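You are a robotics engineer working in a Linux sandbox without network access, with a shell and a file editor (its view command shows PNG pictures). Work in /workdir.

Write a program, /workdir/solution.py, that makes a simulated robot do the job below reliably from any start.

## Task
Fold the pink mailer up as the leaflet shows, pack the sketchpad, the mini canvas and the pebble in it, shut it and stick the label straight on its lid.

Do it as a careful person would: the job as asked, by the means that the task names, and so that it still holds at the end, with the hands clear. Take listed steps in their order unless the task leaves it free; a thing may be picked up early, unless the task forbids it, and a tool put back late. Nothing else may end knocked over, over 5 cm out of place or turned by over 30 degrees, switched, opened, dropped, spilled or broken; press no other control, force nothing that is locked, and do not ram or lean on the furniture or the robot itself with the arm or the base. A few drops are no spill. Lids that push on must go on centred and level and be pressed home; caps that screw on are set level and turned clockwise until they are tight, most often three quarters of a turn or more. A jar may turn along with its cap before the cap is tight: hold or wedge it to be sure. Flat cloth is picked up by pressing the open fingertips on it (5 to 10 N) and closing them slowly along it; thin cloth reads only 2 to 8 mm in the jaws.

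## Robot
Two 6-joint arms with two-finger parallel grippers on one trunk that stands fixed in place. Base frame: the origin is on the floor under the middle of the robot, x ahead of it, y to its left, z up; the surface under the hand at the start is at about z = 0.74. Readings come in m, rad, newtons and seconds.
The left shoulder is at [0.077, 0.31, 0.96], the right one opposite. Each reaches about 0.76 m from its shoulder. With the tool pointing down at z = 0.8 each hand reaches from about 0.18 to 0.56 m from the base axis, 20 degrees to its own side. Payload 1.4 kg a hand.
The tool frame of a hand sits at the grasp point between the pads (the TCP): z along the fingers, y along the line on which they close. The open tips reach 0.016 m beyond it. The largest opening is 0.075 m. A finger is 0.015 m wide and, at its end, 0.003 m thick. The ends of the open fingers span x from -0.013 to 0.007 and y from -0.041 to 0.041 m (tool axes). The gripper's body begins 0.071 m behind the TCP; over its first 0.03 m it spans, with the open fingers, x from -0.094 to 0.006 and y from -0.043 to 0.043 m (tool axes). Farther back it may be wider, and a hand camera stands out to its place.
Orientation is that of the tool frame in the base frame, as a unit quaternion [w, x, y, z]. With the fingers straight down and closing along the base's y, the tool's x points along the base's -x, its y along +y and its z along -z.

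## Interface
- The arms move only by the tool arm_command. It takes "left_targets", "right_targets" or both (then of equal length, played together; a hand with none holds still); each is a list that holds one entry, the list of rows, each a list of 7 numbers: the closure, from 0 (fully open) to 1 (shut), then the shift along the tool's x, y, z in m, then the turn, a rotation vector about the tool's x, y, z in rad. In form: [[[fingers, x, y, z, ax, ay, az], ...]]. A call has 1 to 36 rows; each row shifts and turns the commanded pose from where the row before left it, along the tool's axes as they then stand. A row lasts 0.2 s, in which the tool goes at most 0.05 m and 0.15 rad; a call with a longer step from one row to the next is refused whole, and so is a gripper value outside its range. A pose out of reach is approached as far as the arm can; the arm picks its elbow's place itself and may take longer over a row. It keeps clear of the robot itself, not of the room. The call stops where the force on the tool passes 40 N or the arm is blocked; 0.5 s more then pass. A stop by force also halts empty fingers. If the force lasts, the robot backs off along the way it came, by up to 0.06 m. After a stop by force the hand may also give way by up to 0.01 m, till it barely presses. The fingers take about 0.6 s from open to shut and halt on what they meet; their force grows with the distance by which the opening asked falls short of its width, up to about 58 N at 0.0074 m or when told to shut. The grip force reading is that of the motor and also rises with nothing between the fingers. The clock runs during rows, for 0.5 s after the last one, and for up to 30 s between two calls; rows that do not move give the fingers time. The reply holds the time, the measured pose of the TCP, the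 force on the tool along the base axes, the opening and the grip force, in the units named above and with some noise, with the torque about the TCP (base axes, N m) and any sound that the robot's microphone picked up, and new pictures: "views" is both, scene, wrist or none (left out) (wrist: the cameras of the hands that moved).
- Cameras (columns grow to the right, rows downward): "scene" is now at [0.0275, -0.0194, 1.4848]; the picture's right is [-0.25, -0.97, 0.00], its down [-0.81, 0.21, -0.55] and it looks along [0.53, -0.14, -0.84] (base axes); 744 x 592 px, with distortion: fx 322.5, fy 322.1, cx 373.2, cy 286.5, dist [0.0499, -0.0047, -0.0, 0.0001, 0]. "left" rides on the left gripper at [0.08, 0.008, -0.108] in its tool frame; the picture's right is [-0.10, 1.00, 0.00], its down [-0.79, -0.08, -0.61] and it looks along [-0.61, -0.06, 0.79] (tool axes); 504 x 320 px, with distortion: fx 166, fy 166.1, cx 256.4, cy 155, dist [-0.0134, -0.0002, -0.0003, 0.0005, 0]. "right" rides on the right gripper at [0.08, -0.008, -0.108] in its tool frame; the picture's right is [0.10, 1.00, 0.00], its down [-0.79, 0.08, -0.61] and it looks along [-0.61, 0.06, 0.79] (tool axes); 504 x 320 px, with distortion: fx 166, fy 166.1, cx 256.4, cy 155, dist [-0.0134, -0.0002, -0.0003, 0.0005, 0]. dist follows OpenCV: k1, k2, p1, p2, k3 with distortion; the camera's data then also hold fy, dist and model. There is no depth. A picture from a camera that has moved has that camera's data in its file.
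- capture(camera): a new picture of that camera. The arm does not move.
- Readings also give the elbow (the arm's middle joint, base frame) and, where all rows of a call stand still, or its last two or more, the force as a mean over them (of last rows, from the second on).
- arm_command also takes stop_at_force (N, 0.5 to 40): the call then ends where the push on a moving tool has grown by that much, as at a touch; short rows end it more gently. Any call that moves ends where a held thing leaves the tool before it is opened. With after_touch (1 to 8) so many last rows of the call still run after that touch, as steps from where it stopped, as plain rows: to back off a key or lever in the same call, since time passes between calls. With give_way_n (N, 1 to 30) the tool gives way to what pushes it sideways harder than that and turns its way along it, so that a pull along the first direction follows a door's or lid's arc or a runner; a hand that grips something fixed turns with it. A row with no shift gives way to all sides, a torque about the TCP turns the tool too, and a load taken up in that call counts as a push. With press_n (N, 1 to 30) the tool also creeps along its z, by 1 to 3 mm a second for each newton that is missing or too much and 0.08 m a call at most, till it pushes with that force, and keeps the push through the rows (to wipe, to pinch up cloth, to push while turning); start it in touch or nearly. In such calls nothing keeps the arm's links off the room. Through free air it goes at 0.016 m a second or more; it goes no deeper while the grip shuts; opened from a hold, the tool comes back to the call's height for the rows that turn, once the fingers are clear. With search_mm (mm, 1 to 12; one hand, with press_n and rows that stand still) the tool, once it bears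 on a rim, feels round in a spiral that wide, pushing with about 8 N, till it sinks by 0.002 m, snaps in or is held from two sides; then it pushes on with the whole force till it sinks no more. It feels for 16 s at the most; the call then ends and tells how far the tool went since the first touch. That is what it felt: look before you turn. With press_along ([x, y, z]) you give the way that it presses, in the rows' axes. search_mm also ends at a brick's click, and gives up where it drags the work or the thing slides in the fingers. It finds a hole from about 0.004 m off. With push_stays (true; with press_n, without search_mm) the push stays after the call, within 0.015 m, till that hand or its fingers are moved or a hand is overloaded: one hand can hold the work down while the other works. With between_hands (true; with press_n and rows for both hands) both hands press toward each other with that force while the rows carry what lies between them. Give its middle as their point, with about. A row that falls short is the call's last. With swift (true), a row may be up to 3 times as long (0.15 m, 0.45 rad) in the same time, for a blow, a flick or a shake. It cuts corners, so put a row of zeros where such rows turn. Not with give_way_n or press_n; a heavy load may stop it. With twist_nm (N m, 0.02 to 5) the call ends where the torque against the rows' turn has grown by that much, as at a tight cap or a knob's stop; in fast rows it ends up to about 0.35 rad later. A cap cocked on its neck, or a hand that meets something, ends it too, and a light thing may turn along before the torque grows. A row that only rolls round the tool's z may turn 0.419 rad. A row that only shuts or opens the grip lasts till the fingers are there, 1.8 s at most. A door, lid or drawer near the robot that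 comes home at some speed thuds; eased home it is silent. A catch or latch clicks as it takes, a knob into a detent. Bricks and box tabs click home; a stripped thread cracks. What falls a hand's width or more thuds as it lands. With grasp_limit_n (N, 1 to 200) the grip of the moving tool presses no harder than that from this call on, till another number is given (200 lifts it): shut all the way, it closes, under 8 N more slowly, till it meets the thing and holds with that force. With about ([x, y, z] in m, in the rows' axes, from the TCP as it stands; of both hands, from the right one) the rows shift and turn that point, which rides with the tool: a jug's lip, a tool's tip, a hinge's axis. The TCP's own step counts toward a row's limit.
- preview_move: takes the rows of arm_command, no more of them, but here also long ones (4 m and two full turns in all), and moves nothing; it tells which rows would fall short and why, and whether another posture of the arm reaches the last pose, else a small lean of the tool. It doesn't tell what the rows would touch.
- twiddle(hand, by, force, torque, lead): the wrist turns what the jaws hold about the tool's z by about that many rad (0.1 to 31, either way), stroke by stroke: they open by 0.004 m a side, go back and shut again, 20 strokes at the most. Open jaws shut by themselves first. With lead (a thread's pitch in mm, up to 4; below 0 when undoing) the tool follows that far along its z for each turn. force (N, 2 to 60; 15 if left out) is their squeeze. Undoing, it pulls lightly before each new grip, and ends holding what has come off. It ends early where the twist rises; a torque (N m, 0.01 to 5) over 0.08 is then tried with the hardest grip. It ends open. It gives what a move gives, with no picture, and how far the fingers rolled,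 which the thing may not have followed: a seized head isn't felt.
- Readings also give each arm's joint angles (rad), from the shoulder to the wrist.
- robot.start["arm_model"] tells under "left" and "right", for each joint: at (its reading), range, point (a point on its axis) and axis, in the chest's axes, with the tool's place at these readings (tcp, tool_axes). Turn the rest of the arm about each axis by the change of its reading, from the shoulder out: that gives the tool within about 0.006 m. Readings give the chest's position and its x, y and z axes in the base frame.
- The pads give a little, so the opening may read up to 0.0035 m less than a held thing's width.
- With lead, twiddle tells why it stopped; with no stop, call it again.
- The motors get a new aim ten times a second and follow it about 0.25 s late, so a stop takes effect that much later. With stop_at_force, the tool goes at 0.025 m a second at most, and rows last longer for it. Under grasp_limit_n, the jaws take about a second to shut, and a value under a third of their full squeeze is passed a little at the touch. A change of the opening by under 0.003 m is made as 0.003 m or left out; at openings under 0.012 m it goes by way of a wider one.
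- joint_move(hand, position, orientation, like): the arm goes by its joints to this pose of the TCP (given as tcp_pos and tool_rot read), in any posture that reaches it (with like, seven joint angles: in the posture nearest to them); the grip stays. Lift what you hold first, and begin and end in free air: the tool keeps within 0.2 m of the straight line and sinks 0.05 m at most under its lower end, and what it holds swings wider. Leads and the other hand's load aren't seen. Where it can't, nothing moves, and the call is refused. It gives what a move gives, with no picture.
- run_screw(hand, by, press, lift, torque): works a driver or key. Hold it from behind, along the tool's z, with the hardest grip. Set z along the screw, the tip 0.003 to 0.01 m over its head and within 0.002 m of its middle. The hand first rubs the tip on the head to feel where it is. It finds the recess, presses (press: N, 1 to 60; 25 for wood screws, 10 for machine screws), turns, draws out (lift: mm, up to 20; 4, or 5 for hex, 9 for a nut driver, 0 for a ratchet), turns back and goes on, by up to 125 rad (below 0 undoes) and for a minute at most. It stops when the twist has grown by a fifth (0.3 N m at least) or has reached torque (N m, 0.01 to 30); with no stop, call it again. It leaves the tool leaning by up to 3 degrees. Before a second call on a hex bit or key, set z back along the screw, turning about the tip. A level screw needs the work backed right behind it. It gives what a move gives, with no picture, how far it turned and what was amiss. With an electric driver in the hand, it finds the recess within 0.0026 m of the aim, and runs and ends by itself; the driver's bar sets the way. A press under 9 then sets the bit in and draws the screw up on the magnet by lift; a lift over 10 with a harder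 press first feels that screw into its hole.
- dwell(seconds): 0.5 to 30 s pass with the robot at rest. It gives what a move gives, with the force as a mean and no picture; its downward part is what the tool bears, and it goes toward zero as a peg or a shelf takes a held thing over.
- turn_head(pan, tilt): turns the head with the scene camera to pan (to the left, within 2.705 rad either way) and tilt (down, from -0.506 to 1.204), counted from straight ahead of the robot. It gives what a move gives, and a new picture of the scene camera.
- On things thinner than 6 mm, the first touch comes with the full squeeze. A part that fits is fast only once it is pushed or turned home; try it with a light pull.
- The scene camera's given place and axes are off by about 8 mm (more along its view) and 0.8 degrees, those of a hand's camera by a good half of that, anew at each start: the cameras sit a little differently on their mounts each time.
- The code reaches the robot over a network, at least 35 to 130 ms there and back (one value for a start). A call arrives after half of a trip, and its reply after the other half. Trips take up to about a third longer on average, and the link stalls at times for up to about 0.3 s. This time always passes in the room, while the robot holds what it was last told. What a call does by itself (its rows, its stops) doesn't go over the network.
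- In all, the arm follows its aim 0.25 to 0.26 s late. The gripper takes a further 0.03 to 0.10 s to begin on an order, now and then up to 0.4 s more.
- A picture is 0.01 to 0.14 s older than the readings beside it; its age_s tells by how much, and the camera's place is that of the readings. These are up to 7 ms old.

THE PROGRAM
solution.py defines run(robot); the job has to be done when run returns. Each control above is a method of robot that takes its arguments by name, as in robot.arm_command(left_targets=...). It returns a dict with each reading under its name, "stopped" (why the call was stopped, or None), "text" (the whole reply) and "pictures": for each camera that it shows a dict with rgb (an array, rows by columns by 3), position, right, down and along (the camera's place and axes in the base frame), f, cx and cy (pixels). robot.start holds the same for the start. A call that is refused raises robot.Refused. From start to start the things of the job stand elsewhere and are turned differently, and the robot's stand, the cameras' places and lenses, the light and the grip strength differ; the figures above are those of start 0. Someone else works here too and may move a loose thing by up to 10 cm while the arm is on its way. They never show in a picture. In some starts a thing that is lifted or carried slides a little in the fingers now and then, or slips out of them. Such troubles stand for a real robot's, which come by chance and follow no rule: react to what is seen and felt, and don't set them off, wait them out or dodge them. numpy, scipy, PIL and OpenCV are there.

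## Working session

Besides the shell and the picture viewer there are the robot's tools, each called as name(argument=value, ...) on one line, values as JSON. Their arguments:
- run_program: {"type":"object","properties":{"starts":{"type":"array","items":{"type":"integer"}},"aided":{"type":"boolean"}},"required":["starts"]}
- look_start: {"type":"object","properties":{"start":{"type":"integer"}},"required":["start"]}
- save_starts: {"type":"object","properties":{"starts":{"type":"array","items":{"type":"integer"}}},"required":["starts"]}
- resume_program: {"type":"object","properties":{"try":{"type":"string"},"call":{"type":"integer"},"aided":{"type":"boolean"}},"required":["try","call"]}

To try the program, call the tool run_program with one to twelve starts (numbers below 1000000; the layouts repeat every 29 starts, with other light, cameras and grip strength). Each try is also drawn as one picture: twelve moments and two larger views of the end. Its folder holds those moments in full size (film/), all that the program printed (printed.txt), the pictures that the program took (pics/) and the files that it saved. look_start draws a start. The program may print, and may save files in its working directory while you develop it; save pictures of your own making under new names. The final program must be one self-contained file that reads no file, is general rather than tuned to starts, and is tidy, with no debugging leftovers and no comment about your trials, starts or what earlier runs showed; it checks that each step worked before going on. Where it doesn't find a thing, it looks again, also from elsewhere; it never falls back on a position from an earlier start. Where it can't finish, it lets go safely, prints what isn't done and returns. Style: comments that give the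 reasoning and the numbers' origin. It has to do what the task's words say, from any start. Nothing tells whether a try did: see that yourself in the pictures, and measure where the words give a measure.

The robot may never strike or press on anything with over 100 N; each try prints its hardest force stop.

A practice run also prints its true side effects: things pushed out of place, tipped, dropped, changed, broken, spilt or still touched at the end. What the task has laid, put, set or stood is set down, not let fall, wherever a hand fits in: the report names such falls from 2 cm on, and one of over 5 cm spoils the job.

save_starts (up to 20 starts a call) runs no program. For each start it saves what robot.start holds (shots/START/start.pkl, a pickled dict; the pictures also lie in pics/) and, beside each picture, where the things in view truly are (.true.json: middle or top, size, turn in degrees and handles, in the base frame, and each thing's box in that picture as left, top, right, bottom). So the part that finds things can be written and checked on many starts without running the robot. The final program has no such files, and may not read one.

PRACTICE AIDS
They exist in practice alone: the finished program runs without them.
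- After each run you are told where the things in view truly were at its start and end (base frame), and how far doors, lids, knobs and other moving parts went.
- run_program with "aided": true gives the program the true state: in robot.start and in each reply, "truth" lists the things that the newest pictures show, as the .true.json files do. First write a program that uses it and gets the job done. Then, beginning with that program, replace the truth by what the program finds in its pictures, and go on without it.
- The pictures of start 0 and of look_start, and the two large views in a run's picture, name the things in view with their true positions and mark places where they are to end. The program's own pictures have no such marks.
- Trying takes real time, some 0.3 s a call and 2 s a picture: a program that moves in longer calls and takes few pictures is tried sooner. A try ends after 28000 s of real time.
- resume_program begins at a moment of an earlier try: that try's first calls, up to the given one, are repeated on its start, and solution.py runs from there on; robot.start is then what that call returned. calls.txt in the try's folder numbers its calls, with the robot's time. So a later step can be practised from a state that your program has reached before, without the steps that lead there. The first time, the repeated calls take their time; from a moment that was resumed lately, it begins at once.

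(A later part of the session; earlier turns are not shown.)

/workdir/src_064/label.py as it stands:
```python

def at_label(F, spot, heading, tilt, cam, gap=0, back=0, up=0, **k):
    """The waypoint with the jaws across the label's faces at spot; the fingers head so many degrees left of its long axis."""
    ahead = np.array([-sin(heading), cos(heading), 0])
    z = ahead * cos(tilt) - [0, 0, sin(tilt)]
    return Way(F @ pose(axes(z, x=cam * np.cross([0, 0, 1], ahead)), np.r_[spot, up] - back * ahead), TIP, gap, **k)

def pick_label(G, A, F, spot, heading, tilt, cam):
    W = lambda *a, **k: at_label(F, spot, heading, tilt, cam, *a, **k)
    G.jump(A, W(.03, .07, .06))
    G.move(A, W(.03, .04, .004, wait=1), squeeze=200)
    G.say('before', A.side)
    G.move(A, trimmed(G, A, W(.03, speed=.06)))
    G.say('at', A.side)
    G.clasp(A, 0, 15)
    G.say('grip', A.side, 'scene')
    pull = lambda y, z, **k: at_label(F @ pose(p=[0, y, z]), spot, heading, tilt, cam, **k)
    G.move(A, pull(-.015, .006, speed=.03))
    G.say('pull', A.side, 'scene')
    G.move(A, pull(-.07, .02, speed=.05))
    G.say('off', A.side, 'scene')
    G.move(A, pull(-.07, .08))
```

View /workdir/shots/3/pics/000_scene.png

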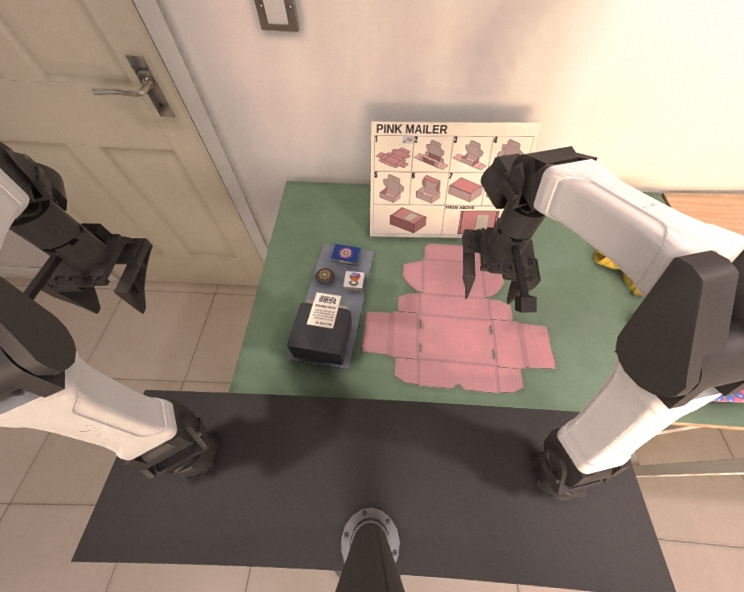

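```bash
cd /workdir && ls && wc -l src/*.py && cat src/label.py
```

```text
__pycache__
an1.py
an2.py
an3.py
an4.py
an5.py
an6.py
an7.py
an8.py
an9.py
avg.npy
cams.pkl
chart.png
coll.pkl
d.sh
dry
dry.py
dryall.sh
e.py
ed.py
errs.pkl
exp.py
exp_030.py
exp_051.py
f10.py
f11.py
f2.py
f3.py
f4.py
f5.py
f6.py
f7.py
f8.py
f9.py
feas.py
fits.pkl
gen_prev.py
lab.py
last.py
lg.sh
log.txt
m1.png
m2.png
marks.pkl
mk.py
montage.py
pics
prev.pkl
prev_data.py
rec.pkl
runs
shots
solution.py
src
src_050
src_064
src_067
src_068
src_072
src_077
start0
t1.py
t10.py
t11.py
t12.py
t13.py
t2.py
t3.py
t4.py
t5.py
t6.py
t7.py
t8.py
t9.py
topview.py
trace.pkl
vis.py
   238 src/desk.py
   118 src/dev.py
   415 src/fold.py
   166 src/kin.py
   149 src/label.py
   102 src/main.py
   133 src/model.py
   450 src/motion.py
   156 src/pack.py
   192 src/place.py
   207 src/shut.py
   337 src/sight.py
  2663 total


# ---------------------------------------------------------------------------------------------------------- the label
#
# The label's frame has Y along its long side, pointing into the feeder. Its first 24 mm stand out over the feeder's lip.

LABEL_ON_LID = np.array([.02, 0, .0655])     # as the leaflet shows it: right of the lid's middle, its long side along Y


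def at_label(label, heading, camera, tilt, gap=0, back=0, up=0, **pace):
    """The waypoint with the jaws across the label's faces, 12 mm in from its edge.

    The fingers head so many degrees to the left of its Y and dip by tilt; the camera is on their left (1) or right (-1).
    """
    ahead = np.array([-sin(heading), cos(heading), 0])
    R = axes(ahead * cos(tilt) - UP * sin(tilt), camera * cross(UP, ahead))
    return Way(label @ pose(R, np.array([.019 * sin(heading), -.0305, up]) - back * ahead), TIP, gap, **pace)


def levelled(T):
    """The pose turned the shortest way till its Z points up."""
    axis = cross(T[:3, 2], UP)
    return pose(rot(axis / max(length(axis), 1e-9) * math.acos(min(1., T[2, 2]))) @ T[:3, :3], T[:3, 3])


def peel(G, arm, heading, camera):
    def W(*jaws_and_offsets, pull=0, **pace):
        return at_label(G.desk.things['label'] @ pose(p=[0, -pull, 0]), heading, camera, 15, *jaws_and_offsets, **pace)

    # The arm's errors change with its posture, so the label is looked at with the hand as it will be for the grip.
    G.jump(arm, W(.03, .035, .06, wait=1))
    if not G.rehearsing and not FAKE:
        top = find(take_picture(G, arm)[0], 'label', G.desk.things['label'], .035, 15, rise=.006)
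        if top is None:
            raise Trouble('the label is not on its feeder')
        G.desk.note('label', top)
    G.desk.heed(but=('label',))
    G.need(hand_gap(W(.03, .035).tcp, .03, G.box.points()), .005, .025, 'the mailer')
    G.move(arm, W(.03, .035, .003, wait=1))
    G.move(arm, G.trimmed(arm, W(.03, speed=.06)))
    G.say('at label', arm)  #dev
    G.clasp(arm, 0, SQUEEZE)
    G.move(arm, W(up=.006, pull=.015, speed=.03), W(up=.02, pull=.07, speed=.05), W(up=.07, pull=.07))
    arm.load = .08


def on_label(G, arm, X, up, gap=0, **pace):
    """The waypoint for the other hand's fingertips on the label's place, X to the right of its middle."""
    return way(G.box.frame, LABEL_ON_LID + [X, 0, up], (arm.s, 0, 0), (arm.s * 25, 0), gap=gap, **pace)


def lay(G, arm, heading, camera, flip, tilt):
    """Lowers the label on the lid, its far end first. The other hand first sees how it hangs, and then holds it down."""
    other, turn, shift = G.other(arm), flip, np.zeros(3)

    def W(up, gap=0, back=0, **pace):
        return at_label(G.box.frame @ pose(spin(turn), LABEL_ON_LID + shift), heading, camera, tilt, gap, back, up, **pace)

    G.jump(arm, W(.065, wait=1))
    G.jump(other, on_label(G, other, .035, .11, wait=1))
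    for _ in range(0 if G.rehearsing or FAKE else 2):
        # The label runs on from the pads and sags by some 7 degrees. Laid flat about the pads, it should be in its place.
        expected = arm.tcp @ inv(at_label(np.eye(4), heading, camera, -7).tcp)
        picture = take_picture(G, other)
        seen = find(picture[0], 'label', expected, .03, 22, rise=.006, tilt=.12)
        if seen is None:
            arm.load = 0
            raise Trouble('the label is not in the jaws')
        sight(G, other, .002, picture=picture)
        seen = other.tcp @ inv(picture[1]) @ seen
        pads = apply(arm.tcp, TIP)
        flat = inv(G.box.frame) @ levelled(pose(seen[:3, :3], pads)) @ pose(p=(seen[:3, 3] - pads) @ seen[:3, :3])
        more = -wrap(heading_of(flat), 180)
        turn += more
        # The hand turns about the label's place, and takes the label's error round with it.
        shift[:2] = (spin(more) @ (shift + LABEL_ON_LID - flat[:3, 3]))[:2]
        trace_label(G, flat, seen)  #dev
        G.move(arm, W(.065, speed=.08, wait=1))
    G.move(arm, W(.03, speed=.05), W(.008, speed=.03))
    # The fingertips press a little way from the pads, on the part of the label that is lying.
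    away = G.box.frame[:3, :3] @ spin(turn) @ [0, .012, 0]

    def P(up, **pace):
        w = on_label(G, other, .008, up, **pace)
        w.tip[:3, 3] += away
        return w

    G.move(other, P(.04), P(.012), P(0, speed=.03), P(0, push=downward(8)))
    G.clasp(arm, .012)
    arm.load = 0
    G.desk.forget('label')
    G.move(arm, W(.012, .012, .04, speed=.03), W(.06, .012, .07))
    G.move(other, P(.005), P(.05))


def smooth(G, arm):
    """Presses the label on all over, with both fingertips at once, and then sees where it is."""
    G.jump(arm, on_label(G, arm, 0, .06, .024, wait=1))
    for gap, places in ((.024, (0, .02, -.02)), (.064, (-.02, 0, .02))):
        G.move(arm, *[on_label(G, arm, X, up, gap, push=downward(force), speed=.06)
                      for X in places for up, force in ((.01, 0), (0, 10), (.01, 0))])
    G.move(arm, on_label(G, arm, .02, .11, OPEN, wait=1))
    look(G, arm, .006, {'lid': 3})
    if not G.rehearsing and not FAKE:
        seen = find(take_picture(G, arm)[0], 'label', G.box.frame @ pose(p=LABEL_ON_LID), .05)
        if seen is None:
            raise Trouble('the label is not on the lid')
        seen = inv(G.box.frame) @ seen
        print(f'the label is {1000 * length(seen[:2, 3] - LABEL_ON_LID[:2]):.0f} mm from its place and turned by '
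              f'{wrap(heading_of(seen), 180):.0f} degrees')
    G.labelled = True


def label_grips(G):
    """The grips by which the label could be drawn off its feeder if the mailer were out of the way, with their ease."""
    def peel_freely(G, *grip):
        G.box.place = np.array([1, 0, 0])
        for arm in G.arms:
            G.park(arm)
        peel(G, *grip)

    eases = {grip: G.ease_of(peel_freely, *grip) for grip in itertools.product(G.arms, range(-105, 106, 15), (-1, 1))}
    return {grip: ease for grip, ease in eases.items() if ease > .3 * max(eases.values())}


def peel_and_lay(G, arm, heading, camera):
    peel(G, arm, heading, camera)
    G.do(lay, [(arm, heading, camera, flip, tilt) for tilt in (20, 27, 35) for flip in (0, 180)])


def label_box(G, grips):
    G.do(peel_and_lay, grips, [abs(grip[1]) / 200 - math.log2(ease) for grip, ease in grips.items()])


def press_label(G):
    G.do(smooth, [(arm,) for arm in G.arms[::-1]])


def shut_for_label(G):
    """A shut box offers no grip, so it is shut at a place where the label can be laid on it as well."""
    def shut_and_label(G):
        shut_box(G)
        if grips:
            label_box(G, grips)

    G.release(*G.arms)
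    grips = label_grips(G) if 'label' in G.desk.things else {}
    make_room(G, (.39, -.11, -105), shut_and_label)
    shut_box(G)
```

```bash
cd /workdir && cat src/main.py && cat src/place.py
```

```text
# ----------------------------------------------------------------------------------------------------------- the job

def next_step(G):
    """The first thing that the state of the job still calls for: (what it is, how often it may be tried, the step).

    The places wished for are those at which both arms reach that step best.
    """
    box = G.box
    if -1 not in box.locked:
        if rolled(box.angle, -1):
            return 'locking the left side', 5, lambda G: arrange(G, (.4, -.12, -110), roll_left)
        if flat_jobs(box):
            return 'creasing the blank', 16, crease_blank
        if not hooked(box, -1):
            return 'raising the left flap', 4, lambda G: arrange(G, (.42, -.15, -85), hook_left)
        if not creased(box, -1):
            return 'creasing the left flap', 4, lambda G: arrange(G, (.42, -.15, -90), lambda G: crease_side(G, -1, G.arms))
        if box.angle['front'] < 28:
            return 'raising the front wall', 5, lambda G: arrange(G, (.425, -.14, -80), raise_front)
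        return 'locking the left side', 5, lambda G: arrange(G, (.4, -.12, -130), lock_left)
    if 1 not in box.locked:
        return 'locking the right side', 6, lambda G: with_holder(G, -1, (.42, -.15, -90), lock_right, (-25, -32))
    for name in GOODS:
        if name in G.desk.things:
            return 'packing the ' + name, 8, lambda G: pack_goods(G, name)
    if box.angle['lid'] < 80:
        if box.angle['lid'] > 32:
            return 'raising the lid again', 4, lid_up
        if box.angle['tuck'] < 30:
            return 'folding the tuck flap', 4, lambda G: with_holder(G, 1, (.44, -.18, -80), tuck_in)
        for s, wish in ((-1, (.375, -.08, -90)), (1, (.385, -.1, -103))):
            if box.angle['wing', s] < 85:
                return 'folding the wings', 8, lambda G: with_holder(G, -s, wish, lambda G: wing_in(G, s))
        return 'shutting the lid', 4, shut_for_label
    if 'label' in G.desk.things:
        return 'laying the label', 4, lambda G: label_box(G, label_grips(G))
    if not G.labelled:
        return 'pressing the label on', 3, press_label
    return None


def let_go(G):
    """Takes both hands off whatever they hold or touch."""
    for arm in G.arms:
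        try:
            if arm.load and holds_goods(G, arm):
                arm.rebase(0)
                G.move(arm, way_to(pose(p=.05 * UP) @ arm.tcp, 0))
                arm.put_back()
            elif arm.let_go:
                G.release(arm)
            elif apply(arm.tcp, TIP)[2] < TABLE + .17:
                arm.rebase(arm.grip)
                withdraw(G, arm, min(OPEN, arm.opening + .02), .05)
        except Trouble as trouble:
            print('  letting go:', trouble)
        arm.load = 0
    G.desk.heed()


def regroup(G):
    """After trouble: lets go, and finds out anew where the mailer is and how it has been left."""
    let_go(G)
    box = G.box
    if not box.locked and box.angle['front'] > 12:
        # Walls that neither a hand nor a rolled side holds have fallen back, and the blank may have rocked onto its lid.
        front = min(box.angle['front'], 46)
        fallen = [{'front': front, 'back': back, 'base': base} for back, base in ((42, 0), (42, 42), (20, 20), (0, 0))]
        box.expect({**dict.fromkeys(NAMES[5:], 5), **box.loose, 'front': 8, 'back': 8, 'base': 5},
                   *[{**guess, **walls} for guess in box.guesses
                     for walls in ([{'front': 84, 'back': 84}] if rolled({**box.angle, **guess}, -1) else fallen)])
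    box.bend(box.guesses[0])
    find_mailer(G, 40)
    # Some shapes look alike from the head, so a hand's camera has the last word.
    box.expect(box.loose, {}, *box.guesses)
    x, y, _ = box.place
    G.do(overview, [(G.right, x - dx, y - dy, lean) for dy in (.12, .2) for dx in (.05, .1) for lean in (-20, 0)])
    check(G, G.right)


def run(robot):
    G, tries, lost = Rig(robot), collections.Counter(), survey
    G, tries, lost = begin(G, tries, lost)  #dev
    while True:
        what, allowed, step = ('looking round', 12, lost) if lost else next_step(G) or (None, 0, None)
        G.mark(what, tries, lost)  #dev
        if step is None:
            for arm in G.arms:
                G.park(arm)
            return print('done')
        tries[what] += 1
        if tries[what] > allowed:
            let_go(G)
            return print('not done: stuck at', what)
        try:
            step(G)
            lost = None
        except Trouble as trouble:
            print(f'{what}: {trouble}')
            lost = lost or regroup


# ------------------------------------------------------------------------------------- holding and moving the mailer

PITCHES = (0, -8, 8, -16, 16, -24, -32)      # a hand's lean towards the lid, the likelier ones first


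def withdraw(G, arm, gap, back):
    """Takes the push off, opens the jaws to that gap and draws the hand back along its fingers."""
    tcp = arm.aim.tcp
    G.move(arm, way_to(tcp, arm.aim.grip), way_to(tcp, gap), way_to(tcp @ pose(p=-back * UP), gap), squeeze=HARD)


def press(G, arm, force):
    G.move(arm, Way(arm.aim.tip, arm.aim.at, arm.aim.grip, downward(force)))


def on_wall(t, wall, y, z):
    """Y and Z of an ear's point that is y from its wall and z up it, when that wall is raised by so many degrees."""
    return t * (.059 + z * cos(wall) - y * sin(wall)), CARD / 2 + z * sin(wall) + y * cos(wall)


def on_ear(box, s, t, wall, pitch, up=0, opened=False, **pace):
    """The waypoint for a grip on an ear's middle. Open jaws straddle the ear where it leans at rest."""
    Y, Z = on_wall(t, wall, .036, .036)
    X = .0905 + opened * cos(box.angle[ear(t, s)]) * np.interp(wall, (0, 90), (.046, .034))
    return way(box.frame, [s * X, Y + up * sin(pitch), Z + up * cos(pitch)], FRONT, (0, pitch),
               gap=opened * np.interp(wall, (0, 90), (.05, .032)), **pace)


def confirm_grip(G, arm, what, least=.0006, most=.005):
    if not G.rehearsing and not least < arm.opening < most and not FAKE:
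        raise Trouble(what + ' is not in the jaws')


def at_side(box, s, Y, pitch):
    """Makes waypoints for work on a side wall.

    The fingertips are at p and q, each given as (inwards from the wall's crease, up); the push slopes down from inwards.
    """
    def W(p, q, force=0, slope=90, **pace):
        a, b = ([s * (.0931 - inwards), Y, Z] for inwards, Z in (p, q))
        return pair(box.frame, a, b, FRONT, (0, pitch), push=force * np.array([-s * cos(slope), 0, -sin(slope)]), **pace)
    return W


def weigh_place(G, frame, least=.004):
    """Rehearses the mailer itself at a place: clear of other things, and with no more than a corner of its base off the table."""
    points = G.box.points(frame)
    G.need(cKDTree(G.desk.points).query(points, distance_upper_bound=.05)[0].min(), least, .025, 'the card meets things')
    G.need(min(map(G.desk.margin, apply(frame, spread_over(OUTLINES[0], 1)))), -.03, .015, "the table's edge")


def slide(G, arm, place):
    """Slides the mailer, which the hand holds, to a new place. The pads hold it rigidly, so it follows the hand."""
    hand, goal = inv(G.box.frame) @ arm.aim.tip, on_table(*place)
    count = steps(arm.aim.tip, goal @ hand, .04, .2)
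    tips = [between(arm.aim.tip, goal @ hand, (k + 1) / count) for k in range(count)]
    if G.rehearsing:
        for tip in tips:
            G.box.place = place_of(tip @ inv(hand))
            weigh_place(G, G.box.frame)
            G.move(arm, Way(tip, arm.aim.at, arm.aim.grip))
    else:
        press(G, arm, 0)
        before = inv(arm.tcp) @ G.box.frame
        G.move(arm, Way(tips[-1], arm.aim.at, arm.aim.grip, speed=.09, turn=.35))
        G.box.place = place_of(arm.tcp @ before)
        G.doubt[30:, 30:] += np.diag([.004, .004, 2]) ** 2
    G.box.place[2] = place[2] + wrap(G.box.place[2] - place[2])


def drag(G, arm, s, t, pitch, place):
    """Moves the blank by an ear that stands."""
    box, loose = G.box, {ear(t, s): 6, WALL[t]: 3}

    def W(*height_and_jaws, **pace):
        return on_ear(box, s, t, box.angle[WALL[t]] - t * box.angle['base'], pitch, *height_and_jaws, **pace)

    G.jump(arm, W(.06, True, wait=1))
    look(G, arm, .006, loose)
    G.move(arm, W(.03, True), W(0, True, speed=.08), W(wait=1))
    confirm_grip(G, arm, 'the ear')
    slide(G, arm, place)
    G.move(arm, W(0, True), W(.06, True, wait=1))
    look(G, arm, .006, loose)


def on_side(box, s, pitch, Z, gap, **pace):
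    """The waypoint astride a rolled side wall, near its front, out of the lid's way."""
    return at_side(box, s, -.022, pitch)([.0034 + gap / 2, Z], [.0034 - gap / 2, Z], share=.5, **pace)


def side_release(G, arm, s, pitch):
    W = functools.partial(on_side, G.box, s, pitch)
    return lambda: G.move(arm, W(.04, SIDE_WALL, grip=0), W(.04, .03), W(.12, .035))


def hold_side(G, arm, s, pitch):
    W = functools.partial(on_side, G.box, s, pitch)
    if arm.hold == (s, pitch):
        return
    G.release(G.other(arm))
    G.jump(arm, W(.11, .045, wait=1))
    look(G, arm, .008, {'lid': 3, ('wing', s): 3})
    card = G.box.points()
    G.need(hand_gap(W(.04, .02).tcp, .02, card[card[:, 2] > TABLE + .08]), -.003, .006, 'the lid')
    G.move(arm, W(.08, .035), W(.04, .035, speed=.1), W(.04, SIDE_WALL, grip=0, wait=2))
    confirm_grip(G, arm, 'the side wall', .004, .016)
    arm.hold, arm.let_go = (s, pitch), side_release(G, arm, s, pitch)


def carry(G, arm, s, pitch, place):
    hold_side(G, arm, s, pitch)
    slide(G, arm, place)
    G.release(arm)


def remoteness(place, other):
    """How far apart two places of the mailer are; 5 cm count as much as 25 degrees."""
    return length((np.asarray(place) - other) / (.05, .05, 25))


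def transfer(G, goal):
    """Brings the mailer to a place, in stages if one grip doesn't reach all the way."""
    for _ in range(3):
        here = G.box.place
        if remoteness(here, goal) < .4:
            return
        sides = [s for s in WALL if rolled(G.box.angle, s)]
        if sides:
            step, grips = carry, [(G.arms[s > 0], s, pitch) for pitch in (-30, -22, -38, -44) for s in sides]
        else:
            step, grips = drag, [(arm, s, t, pitch) for pitch in (-8, -20, 5) for t in (1, -1) for s in (1, -1)
                                 for arm in G.arms[::-1] if G.box.angle[ear(t, s)] > 55 and (t > 0 or G.box.angle['base'] < 5)]
        stages = [here + np.multiply(share, goal - here) for share in (1, (1, 1, .4), (.4, .4, 1), .5, (1, 0, .5), (0, 1, .5))]
        G.do(step, [(*grip, stage) for stage in stages for grip in grips],
             [2 * (stage is not stages[0]) + .3 * remoteness(stage, goal) + .7 * k / len(grips)
              for stage in stages for k in range(len(grips))])
    G.need(1 - remoteness(G.box.place, goal), 0, .5, 'the mailer can not be brought there')


def places_near(G, wish):
    """Places for the mailer and their costs, which grow with the distance from the wish; staying put saves a move."""
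    places = [wish + np.array(d) for d in itertools.product((-.06, -.04, -.02, 0, .02, .04), np.arange(-.24, .07, .03),
                                                            np.arange(-45, 46, 9))]
    return [G.box.place] + places, np.array([.35 * remoteness(G.box.place, wish) - .4]
                                            + [.35 * remoteness(place, wish) for place in places])


def make_room(G, wish, work):
    """Brings the mailer to the place nearest to the wish that gives room for some work."""
    def work_at(G, place):
        G.box.place = place
        work(G)

    def bring_there(G, place):
        if place is not G.box.place:
            weigh_place(G, on_table(*place))
        G.need(G.ease_of(work_at, place, floor=G.floor) - G.slack, 0, 1, G.why)
        transfer(G, place)

    places, costs = places_near(G, wish)
    transfer(G, *G.choose(bring_there, [(place,) for place in places], costs))


def arrange(G, wish, work):
    make_room(G, wish, work)
    work(G)


def with_holder(G, s, wish, work, pitches=(-35, -42, -28)):
    """The same for work during which the other hand holds the side s; that hand also brings the box there."""
    arm = G.arms[s > 0]

    def hold_there(G, pitch, place):
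        hold_side(G, arm, s, pitch)
        if remoteness(place, G.box.place) > .2:
            slide(G, arm, place)
        press(G, arm, 8)
        work(G)

    def hold_it(G):
        G.do(hold_there, [(pitch, G.box.place) for pitch in pitches])

    places, costs = places_near(G, wish)
    try:
        best = G.choose(hold_there, [(pitch, place) for pitch in pitches for place in places],
                        np.concatenate([costs + .25 * k for k in range(len(pitches))]))
    except Trouble:
        return arrange(G, wish, hold_it)
    hold_there(G, *best)
```

```bash
cd /workdir && cat src/motion.py
```

```text
# --------------------------------------------------------------------------------------------------------- waypoints

class Trouble(Exception):
    """A step can't be done, or hasn't gone as it should."""


OPEN = .075
HARD = 200                                   # the grasp limit that lifts the limit
TIP = np.array([.001, 0, .016])              # between the fingers' ends, in the tool's frame
FRONT = (0, -1, 0)


def downward(force):
    return 0, 0, -force


class Way:
    """A waypoint: the pose of the hand's point `at`, the opening asked of the jaws and the force wanted there."""

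    def __init__(self, tip, at, grip, push=(0, 0, 0), speed=.2, turn=.65, wait=0):
        self.tip, self.at, self.grip, self.push = tip, np.asarray(at, float), grip, np.asarray(push, float)
        self.speed, self.turn, self.wait = speed, turn, wait

    @property
    def tcp(self):
        return self.tip @ pose(p=-self.at)


def way_to(tcp, grip, **pace):
    return Way(tcp @ pose(p=TIP), TIP, grip, **pace)


def way(frame, tip, camera, lean=(0, 0), finger=None, gap=OPEN, grip=None, push=(0, 0, 0), back=0, **pace):
    """The waypoint for fingers that point down at tip, with everything given in the frame's axes.

    The camera is on the side that `camera` names and the hand leans by so many degrees towards X and Y. tip is the end
    of the finger on the side that `finger` names, or else the middle between the two, `back` up from their ends. The
    jaws are `gap` apart, though they may be told to go to `grip`.
    """
    R = rot([0, math.radians(lean[0]), 0]) @ rot([-math.radians(lean[1]), 0, 0]) @ axes(-UP, camera)
    side = 0 if finger is None else np.sign(R[:, 1] @ finger)
    return Way(frame @ pose(R, tip), TIP + [0, side * gap / 2, -back], gap if grip is None else grip,
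               frame[:3, :3] @ np.asarray(push, float), **pace)


def pair(frame, a, b, camera, lean, share=0, grip=None, push=(0, 0, 0), **pace):
    """The waypoint with one fingertip at a and the other at b; the push acts at that share of the way from a to b."""
    a, b = np.asarray(a, float), np.asarray(b, float)
    gap, line = length(b - a), unit(b - a)
    z = cross(line, camera)
    R = axes(-np.sign(z[2]) * z, cross(z, line))
    R = R @ rot([0, -math.radians(np.dot(lean, unit(R[:2, 0]))), 0])
    return Way(frame @ pose(R, a + share * (b - a)), TIP + [0, (share - .5) * gap * np.sign(R[:, 1] @ line), 0],
               gap if grip is None else grip, frame[:3, :3] @ np.asarray(push, float), **pace)


# ----------------------------------------------------------------------------------------------------------- one arm

# The joints are springs with friction: their stiffness (N m / rad) and how far (rad) each trails a slow command. A force
# is made by commanding as far beyond the touch as the springs need for it, which the noisy force reading can't upset.
STIFFNESS = np.array([80., 80., 80., 10., 10., 10.])
DEAD_BAND = np.array([.004, .011, .009, .005, .007, .006])

# The joints' readings are off by some degrees, most at the wrist. Pictures show that the hand's place is nevertheless read
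# truly, to 1 mm, where it points down at this spot (for the left arm), so the error is reckoned from there.
HOME = np.array([.345, .3, .8])

# Balls that stand for the arm: three on the forearm, one on a motor that juts from the wrist, two on the wrist, and these
# in the tool's frame for the gripper, its camera and its fingers. Against the trunk's shelf they have radii of their own.
HAND_BALLS = np.array([[-.044, 0, -.125], [-.044, 0, -.085], [.08, 0, -.108], [-.022, 0, -.04], [-.003, 0, 0]])
RADII = np.array([.06, .05, .04, .034, .063, .047, .047, .05, .025, .03, .006])
APART = RADII + [0, 0, 0, 0, -.006, .008, .012, .012, 0, 0, 0]      # the controller keeps the hands' bodies farther apart
SHELF, SHELF_RADII = np.array([[-1, -.461, 0], [.201, .461, .86]]), np.array([.063, .047, .047, .009, -.002, .018, -.01])
# The corners of the gripper's body and of the camera, which reach the table first when the hand leans.
CORNERS = np.array(list(itertools.product((-.094, .006), (-.043, .043), (-.071, -.101)))
                   + list(itertools.product((.06, .1), (-.025, .025), (-.09, -.125))))


def hand_gap(tcp, opening, points):
    """How far the nearest of the points is from the fingers, the gripper's body and the camera, or a little less.

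    A finger is straight on the camera's side, slopes at 45 degrees on the other, and thickens outwards.
    """
    P = (points - tcp[:3, 3]) @ tcp[:3, :3]
    P = P[(P * P).sum(axis=1) < .25 ** 2]
    x, y, up = P[:, 0], abs(P[:, 1]), TIP[2] - P[:, 2]
    beyond = y - opening / 2
    finger = np.max([x - .0065, (-.004 - up - x) / 1.41, -up, up - .087, -beyond,
                     beyond - np.interp(up, (0, .02, .045), (.003, .006, .015))], axis=0)
    body = np.max([x - .006, -.094 - x, y - .045, .087 - up, up - .19], axis=0)
    camera = np.max([-x, x - .1, y - .025, .106 - up, up - .141], axis=0)
    return np.min([finger, body, camera], initial=.1)


def ball_gap(centres, radii, points):
    return (np.sqrt(cdist(centres, points, 'sqeuclidean').min(axis=1, initial=1)) - radii).min()


class Arm:
    """One arm. Poses are where the hand really is, as far as pictures have shown; only `told` is in the motors' terms."""

    def __init__(self, side, start):
        self.side, self.s = side, 1 if side == 'right' else -1
        self.offsets, self.shift, self.rest = np.zeros(6), np.zeros(3), np.eye(4)
        self.home = joints(self.s, pose(axes(-UP, (-1, 0, 0)), HOME * [1, -self.s, 1]))
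        self.read(start)
        self.rebase(self.opening)
        self.mount, self.mount_errors = inv(self.told) @ View(start['pictures'][side]).pose, []
        self.hold, self.let_go = None, None  # how it holds the mailer, and how to let go of it
        self.load, self.put_back = 0, None   # the radius of what it carries, and how to be rid of that

    def read(self, reply):
        self.q = np.delete(reply[self.side + '_joint angles'], 2)
        self.opening = reply[self.side + '_opening']

    def pose_at(self, q):
        return pose(p=self.shift) @ linkage(self.s, q + self.offsets).tool @ self.rest

    def solve(self, tcp):
        return joints(self.s, pose(p=-self.shift) @ tcp @ inv(self.rest)) - self.offsets

    def sensitivity(self):
        """How the hand shifts and turns with each joint's offset."""
        here, home = (jacobian(links, links.tool[:3, 3]) for links in (linkage(self.s, q + self.offsets) for q in (self.q, self.home)))
        return np.vstack([here[:3] - home[:3], here[3:]])

    @property
    def tcp(self):
        return self.pose_at(self.q)

    @property
    def lag(self):
        """From the last waypoint to where its point of the hand has come to rest."""
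        return apply(self.tcp, self.aim.at) - self.aim.tip[:3, 3]

    def rebase(self, grip):
        """Goes on from where the hand stands, as the controller does after a stop, give or take some millimetres."""
        self.told, self.grip, self.exact = linkage(self.s, self.q).tool, grip, False
        self.aim, self.q_aim, self.lead = way_to(self.tcp, grip), self.q, np.zeros(6)

    def correct(self, change):
        """Takes in what a picture has told: six offsets of the joints, then a shift and a turn of the hand."""
        self.offsets, self.rest = self.offsets + change[:6], self.rest @ nudge(change[6:])
        self.shift = (linkage(self.s, self.home).tool - linkage(self.s, self.home + self.offsets).tool)[:3, 3]
        self.aim.tip = self.pose_at(self.q_aim) @ pose(p=self.aim.at)

    def balls(self, q):
        tool, (_, _, elbow, wrist, centre, _), hinges = linkage(self.s, q)
        return np.vstack([elbow, (2 * elbow + wrist) / 3, (elbow + 2 * wrist) / 3, centre - .058 * self.s * hinges[4], wrist, centre,
                          apply(tool, HAND_BALLS)])

    def give(self, q, at, push):
        """How far the joints yield when the hand's point `at` pushes with that force, and which share of it they can make.

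        The controller may take the arm for blocked once its command is some 0.11 m or 0.32 rad ahead.
        """
        if not push.any():
            return 0, 1
        links = linkage(self.s, q + self.offsets)
        J = jacobian(links, apply(links.tool, at))
        change = push @ J[:3] / STIFFNESS
        share = 1 / max(1, length(J[:3] @ change) / .097, length(J[3:] @ change) / .275)
        return share * change, share

    def plan(self, ways):
        """Cuts the waypoints up into rows. Returns these, as (opening, pose to tell), and the state after them."""
        rows, q, told, A, grip = [], self.q_aim, self.told, self.aim, self.aim.grip
        lead = np.clip(self.lead + 2 * (q - self.q), -DEAD_BAND, DEAD_BAND)
        for B in ways:
            count = max(min(steps(T, B.tip, .2 * B.speed, .2 * B.turn) for T in (A.tip, A.tcp @ pose(p=B.at))),
                        math.ceil(abs(B.grip - A.grip) / .03), math.ceil(length(B.push - A.push) / 8))
            # The touch may come late, and at over 0.045 m/s it would be a knock. So a push sets in slowly.
            touch = B.push.any() and not A.push.any()
            if touch:
                count = max(count, math.ceil(1 + length(B.push) / 4 + (B.tip - A.tip)[:3, 3] @ unit(B.push) / .009))
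            for u in np.arange(1, count + 1) / count:
                at, before = A.at + u * (B.at - A.at), q
                q = self.solve(between(A.tip, B.tip, u) @ pose(p=-at))
                lead = np.clip(lead + 3 * (q - before), -DEAD_BAND, DEAD_BAND)
                beyond = q + lead + self.give(q, at, A.push + u ** (1 + .7 * touch) * (B.push - A.push))[0]
                goal = linkage(self.s, np.clip(beyond, RANGES[:, 0] + .01, RANGES[:, 1] - .01)).tool
                # The jaws don't make changes of under 3 mm truly, so small ones are saved up.
                wanted = A.grip + u * (B.grip - A.grip)
                if u == 1 or min(abs(wanted - grip), abs(wanted - B.grip)) >= .004:
                    grip = wanted
                parts = steps(told, goal, .048, .145)
                rows += [(grip, between(told, goal, (k + 1) / parts)) for k in range(parts)]
                told = goal
            rows += rows[-1:] * B.wait
            A = B
        return rows, (A, q, lead)

    def row(self, grip, goal):
        step = inv(self.told) @ goal
        self.grip, self.told = grip, goal
        return [float(np.clip(1 - grip / OPEN, 0, 1)), *step[:3, 3].tolist(), *rotvec(step[:3, :3]).tolist()]

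    def resume(self, rows):
        """The rest of a move that was stopped, led in from where the hand has been left."""
        (grip, goal), self.told, self.exact = rows[0], linkage(self.s, self.q).tool, False
        count = steps(self.told, goal, .03, .12)
        return [(grip, between(self.told, goal, (k + 1) / count)) for k in range(count)] + rows[1:]


# ----------------------------------------------------------------------------------------------------------- the rig

class Rig:
    """The robot and what is known of its surroundings. It carries moves out or, while rehearsing, only weighs them."""

    def __init__(self, robot):
        self.robot, self.heard, self.labelled = robot, '', False
        self.arms = self.left, self.right = Arm('left', robot.start), Arm('right', robot.start)
        self.box, self.desk = Mailer((.45, -.15, -90)), Desk()      # somewhere ahead, till it has been found
        self.doubt, self.head_error = np.diag(DOUBT ** 2), np.eye(4)
        self.rehearsing, self.ease, self.floor, self.slack, self.why = False, 1, 0, 0, ''

    def other(self, arm):
        return self.left if arm is self.right else self.right

    def call(self, control, **arguments):
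        try:
            reply = getattr(self.robot, control)(**arguments)
        except self.robot.Refused as refusal:
            for arm in self.arms:
                arm.rebase(arm.grip)
            raise Trouble(f'refused: {refusal}') from None
        self.heard += ''.join(re.findall(r'heard:.*', reply['text']))
        for arm in self.arms:
            if arm.side + '_opening' in reply:
                arm.read(reply)
        return reply

    # Rehearsing

    def need(self, room, least, plenty, why):
        """Notes how much room a rehearsed move has for something: an ease of 0 at the least, of 1 where it has plenty."""
        ease = (room - least) / (plenty - least) + self.slack
        if self.rehearsing and ease < self.ease:
            self.ease, self.why = ease, why
            if ease <= self.floor:
                raise Trouble('no room: ' + why)

    def ease_of(self, step, *arguments, floor=0):
        """Goes through a step without moving. Returns its least ease, or 0 as soon as that is no more than floor."""
        saved = [(part, dict(vars(part))) for part in (self, self.box, self.desk, *self.arms)]
        self.rehearsing, self.ease, self.floor = True, 1, floor
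        try:
            step(self, *arguments)
            return self.ease
        except Trouble:
            return 0
        finally:
            why = self.why
            for part, state in saved:
                vars(part).update(state)
            self.why = why

    def choose(self, step, options, costs=None):
        """The arguments for which the step has most ease; a cost of 1 halves that. Without costs, earlier ones are cheaper."""
        options = list(options)
        weights = .5 ** (np.linspace(0, 1, len(options)) if costs is None else np.asarray(costs))
        least, most = (self.floor, self.ease) if self.rehearsing else (0, 1)
        best, merit = None, 0
        for k in np.argsort(-weights, kind='stable'):
            if merit >= most * weights[k]:
                break
            ease = self.ease_of(step, *options[k], floor=max(least, merit / weights[k]))
            if ease > 0:
                best, merit = options[k], min(ease, most) * weights[k]
        if best is None and not (self.rehearsing or self.slack):
            # Rather than give up, it uses up the safety margins.
            self.slack = .35
            try:
                return self.choose(step, options, costs)
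            finally:
                self.slack = 0
        if best is None:
            raise Trouble(f'no room to {step.__name__.replace("_", " ")}: {self.why}')
        trace_choice(self, step, best)  #dev
        return best

    def do(self, step, options, costs=None):
        return step(self, *self.choose(step, options, costs))

    def trunk_gap(self, balls):
        outside = np.maximum(0, np.maximum(SHELF[0] - balls[4:], balls[4:] - SHELF[1]))
        return (np.linalg.norm(outside, axis=1) - SHELF_RADII).min()

    def arms_gap(self, arm, balls):
        # The controller keeps the commanded poses apart too, and that of a hand that pushes lies well beyond it.
        other = self.other(arm)
        postures = [other.q_aim] + [other.q_aim + other.give(other.q_aim, other.aim.at, other.aim.push)[0]] * bool(other.aim.push.any())
        return min((cdist(balls, other.balls(q)) - APART[:, None] - APART).min() for q in postures)

    def weigh(self, arm, w):
        """Rehearses one waypoint. The hand's way round the card is part of each step; the forearm's is checked here."""
        tcp = w.tcp
        q = arm.solve(tcp)
        change, share = arm.give(q, w.at, w.push)
        beyond = q + change
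        self.need(share, .48, .66, 'the push is too weak')
        # A nearly straight elbow and a wrist near its singular poses follow their commands badly.
        self.need((UPPER_ARM + FOREARM) * (1 - math.cos((min(q[2], beyond[2]) - STRAIGHT_ELBOW) / 2)), .003, .025, 'out of reach')
        self.need(min((np.minimum(q, beyond) - RANGES[:, 0]).min(), (RANGES[:, 1] - np.maximum(q, beyond)).min()), .04, .16, 'a joint ends')
        self.need(min(q[4], math.pi - q[4]), .25, .4, 'the wrist is singular')
        balls = arm.balls(beyond)
        self.need(self.trunk_gap(balls), .008, .025, 'the trunk')
        self.need(self.arms_gap(arm, balls), .003, .022, 'the other arm')
        self.need(apply(tcp, CORNERS)[:, 2].min() - TABLE, .005, .013, 'the table')
        things, balls = self.desk.points, arm.balls(q + arm.offsets) + arm.shift
        gap = max(w.grip, 2 * abs(w.at[1]))
        self.need(min(hand_gap(tcp, gap, things), ball_gap(balls[:6], RADII[:6], things)), -.002, .018, 'other things')
        self.need(ball_gap(balls[1:5], RADII[1:5] - .015, self.box.points()), 0, .015, 'the mailer')
        arm.q_aim, arm.aim = q, w

    # Moving

    def move(self, arm, *ways, squeeze=None):
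        """Takes a hand through waypoints, in straight lines. squeeze is the grasp limit from now on."""
        if self.rehearsing:
            for w in ways:
                self.weigh(arm, w)
            return
        rows, state = arm.plan(ways)
        queues, upsets = {arm: rows}, 0
        while queues:
            count = min(36, max(map(len, queues.values())))
            arguments = {'grasp_limit_n': squeeze} if squeeze and len(queues) == 1 else {}
            for a, rows in queues.items():
                arguments[a.side + '_targets'] = [[a.row(*row) for row in (rows + rows[-1:] * count)[:count]]]
            reply = self.call('arm_command', **arguments)
            upset = re.search(rf'row (\d+)(.*left the tool| .{self.other(arm).side} hand.: the force)', reply['stopped'] or '')
            if upset and not arm.load and upsets < 4:
                # Card that slides from between the pads ends a call as a lost grip does, and so does a jolt to the hand that
                # holds the box. Both hands then stop pushing.
                queues = {a: a.resume(queues.get(a, [])[int(upset[1]):] or [(a.grip, a.told)]) for a in self.arms}
                upsets += 1
            elif reply['stopped'] or 'out of reach' in reply['text']:
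                for a in self.arms if reply['stopped'] else queues:
                    a.rebase(a.grip)
                trace(self, arm, reply)  #dev
                raise Trouble(reply['stopped'] or 'out of reach')
            else:
                queues = {a: rows[count:] for a, rows in queues.items() if rows[count:]}
        arm.aim, arm.q_aim, arm.lead = state
        trace(self, arm, reply)  #dev

    def trimmed(self, arm, w):
        """The waypoint, moved against the error with which the hand has reached its last one."""
        if not self.rehearsing:
            w.tip[:3, 3] -= arm.lag
        return w

    def clasp(self, arm, opening, squeeze=HARD):
        """Moves the jaws alone; such a row lasts till they are there."""
        if not self.rehearsing:
            reply = self.call('arm_command', grasp_limit_n=squeeze, **{arm.side + '_targets': [[arm.row(opening, arm.told)]]})
            trace(self, arm, reply)  #dev
        arm.aim = Way(arm.aim.tip, arm.aim.at, opening, arm.aim.push)

    def free_room(self, arm, q, opening, points):
        """The least gap between the arm and anything at all, for moves through the air."""
        tcp, balls = arm.pose_at(q), arm.balls(q)
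        tip = apply(tcp, TIP)
        return min(hand_gap(tcp, opening, points), ball_gap(balls[:6], RADII[:6] - .01, points),
                   ball_gap([tip], arm.load, points) if arm.load else 1, self.trunk_gap(balls), self.arms_gap(arm, balls),
                   apply(tcp, CORNERS)[:, 2].min() - TABLE, tip[2] - opening / 2 * abs(tcp[2, 1]) - TABLE)

    def route(self, arm, goal, opening):
        """Joint angles that lead to the goal through the air: straight, or by way of higher poses at either end."""
        points = np.vstack([self.desk.points, self.box.points()])
        ends = [(arm.pose_at(q), self.free_room(arm, q, opening, points)) for q in (arm.q_aim, goal)]

        def sound(q):
            return (q > RANGES[:, 0] + .03).all() and (q < RANGES[:, 1] - .03).all() and .2 < q[4] < 2.95

        def above(q, tcp):
            shifts = [h * way_out for h in (.04, .09, .16) for way_out in (UP, -tcp[:3, 2])]
            return [tuple(p) for p in [q] + [arm.solve(pose(p=d) @ tcp) for d in shifts] if p is q or sound(p)]

        def line(a, b, step=.035):
            # Each joint counts with its lever to the farthest part of the hand.
            return np.linspace(a, b, 2 + int(abs(np.subtract(b, a)) @ [.5, .5, .4, .25, .2, .1] / step))

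        @functools.lru_cache(maxsize=None)
        def spare(a, b):
            # 3 cm are wanted, since the arm cuts corners, but near the ends no more than these have themselves.
            least = 1
            for q in line(a, b):
                p = arm.pose_at(q)[:3, 3]
                wanted = min(.03, *(gap + .3 * length(p - tcp[:3, 3]) for tcp, gap in ends)) - .004
                least = min(least, self.free_room(arm, q, opening, points) - wanted)
            return least

        # Between the two ends, the hand may also pass a pose that is drawn in and up.
        highs = [(), *((((arm.q_aim[0] + goal[0]) / 2, lift, 1.4, 1.2, 1.57, (arm.q_aim[5] + goal[5]) / 2),) for lift in (.3, 0))]
        routes = [(tuple(arm.q_aim), a, *high, b, tuple(goal))
                  for a in above(arm.q_aim, ends[0][0]) for b in above(goal, ends[1][0]) for high in highs]
        routes.sort(key=lambda route: sum(len(line(a, b)) for a, b in zip(route, route[1:]) if a != b))
        best, most = None, -np.inf
        for route in routes:
            least = 0
            for leg in sorted(zip(route, route[1:]), key=lambda leg: len(line(*leg))):
                least = min(least, spare(*leg)) if least > most else least
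            if least > most:
                best, most = route, least
            if most >= 0:
                break
        trace_route(self, arm, best, most)  #dev
        return [line(a, b, .06)[1:] for a, b in zip(best, best[1:]) if a != b]

    def travel(self, arm, w):
        if self.rehearsing:
            return self.weigh(arm, w)
        opening = arm.opening if arm.load else w.grip
        legs = self.route(arm, arm.solve(w.tcp), max(arm.opening, opening))
        ways = [way_to(arm.pose_at(q), arm.aim.grip if leg is legs[0] and len(legs) > 1 else w.grip, speed=.22, turn=.7)
                for leg in legs for q in leg]
        self.move(arm, *ways[:-1], Way(w.tip, w.at, w.grip, speed=.1, turn=.4), squeeze=None if arm.load else HARD)
        if not arm.exact:
            # Rows only add to the commanded pose. A joint move sets it outright, which settles what a stop left open.
            x, y, z, scalar = Rotation.from_matrix(arm.told[:3, :3]).as_quat()
            self.call('joint_move', hand=arm.side, position=arm.told[:3, 3].tolist(), orientation=[scalar, x, y, z],
                      like=np.insert(arm.q_aim, 2, 0).tolist())
            arm.exact = True

    def park(self, arm):
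        """Takes an arm aside, clear of the work and of the head camera's view."""
        w = way(np.eye(4), [.23, -arm.s * .49, .97], (-1, 0, 0), gap=OPEN, grip=arm.aim.grip)
        if length(arm.aim.tip[:3, 3] - w.tip[:3, 3]) > .03:
            if self.rehearsing:
                arm.q_aim, arm.aim = arm.solve(w.tcp), w
            else:
                self.travel(arm, w)

    def jump(self, arm, w):
        """Brings a hand to a waypoint through the air, after the other one has made way, unless that one is at work."""
        other = self.other(arm)
        self.release(arm)
        if not (other.let_go or other.load):
            self.park(other)
        self.travel(arm, w)

    def release(self, *arms):
        for arm in arms:
            let_go, arm.let_go, arm.hold = arm.let_go, None, None
            if let_go:
                let_go()
```

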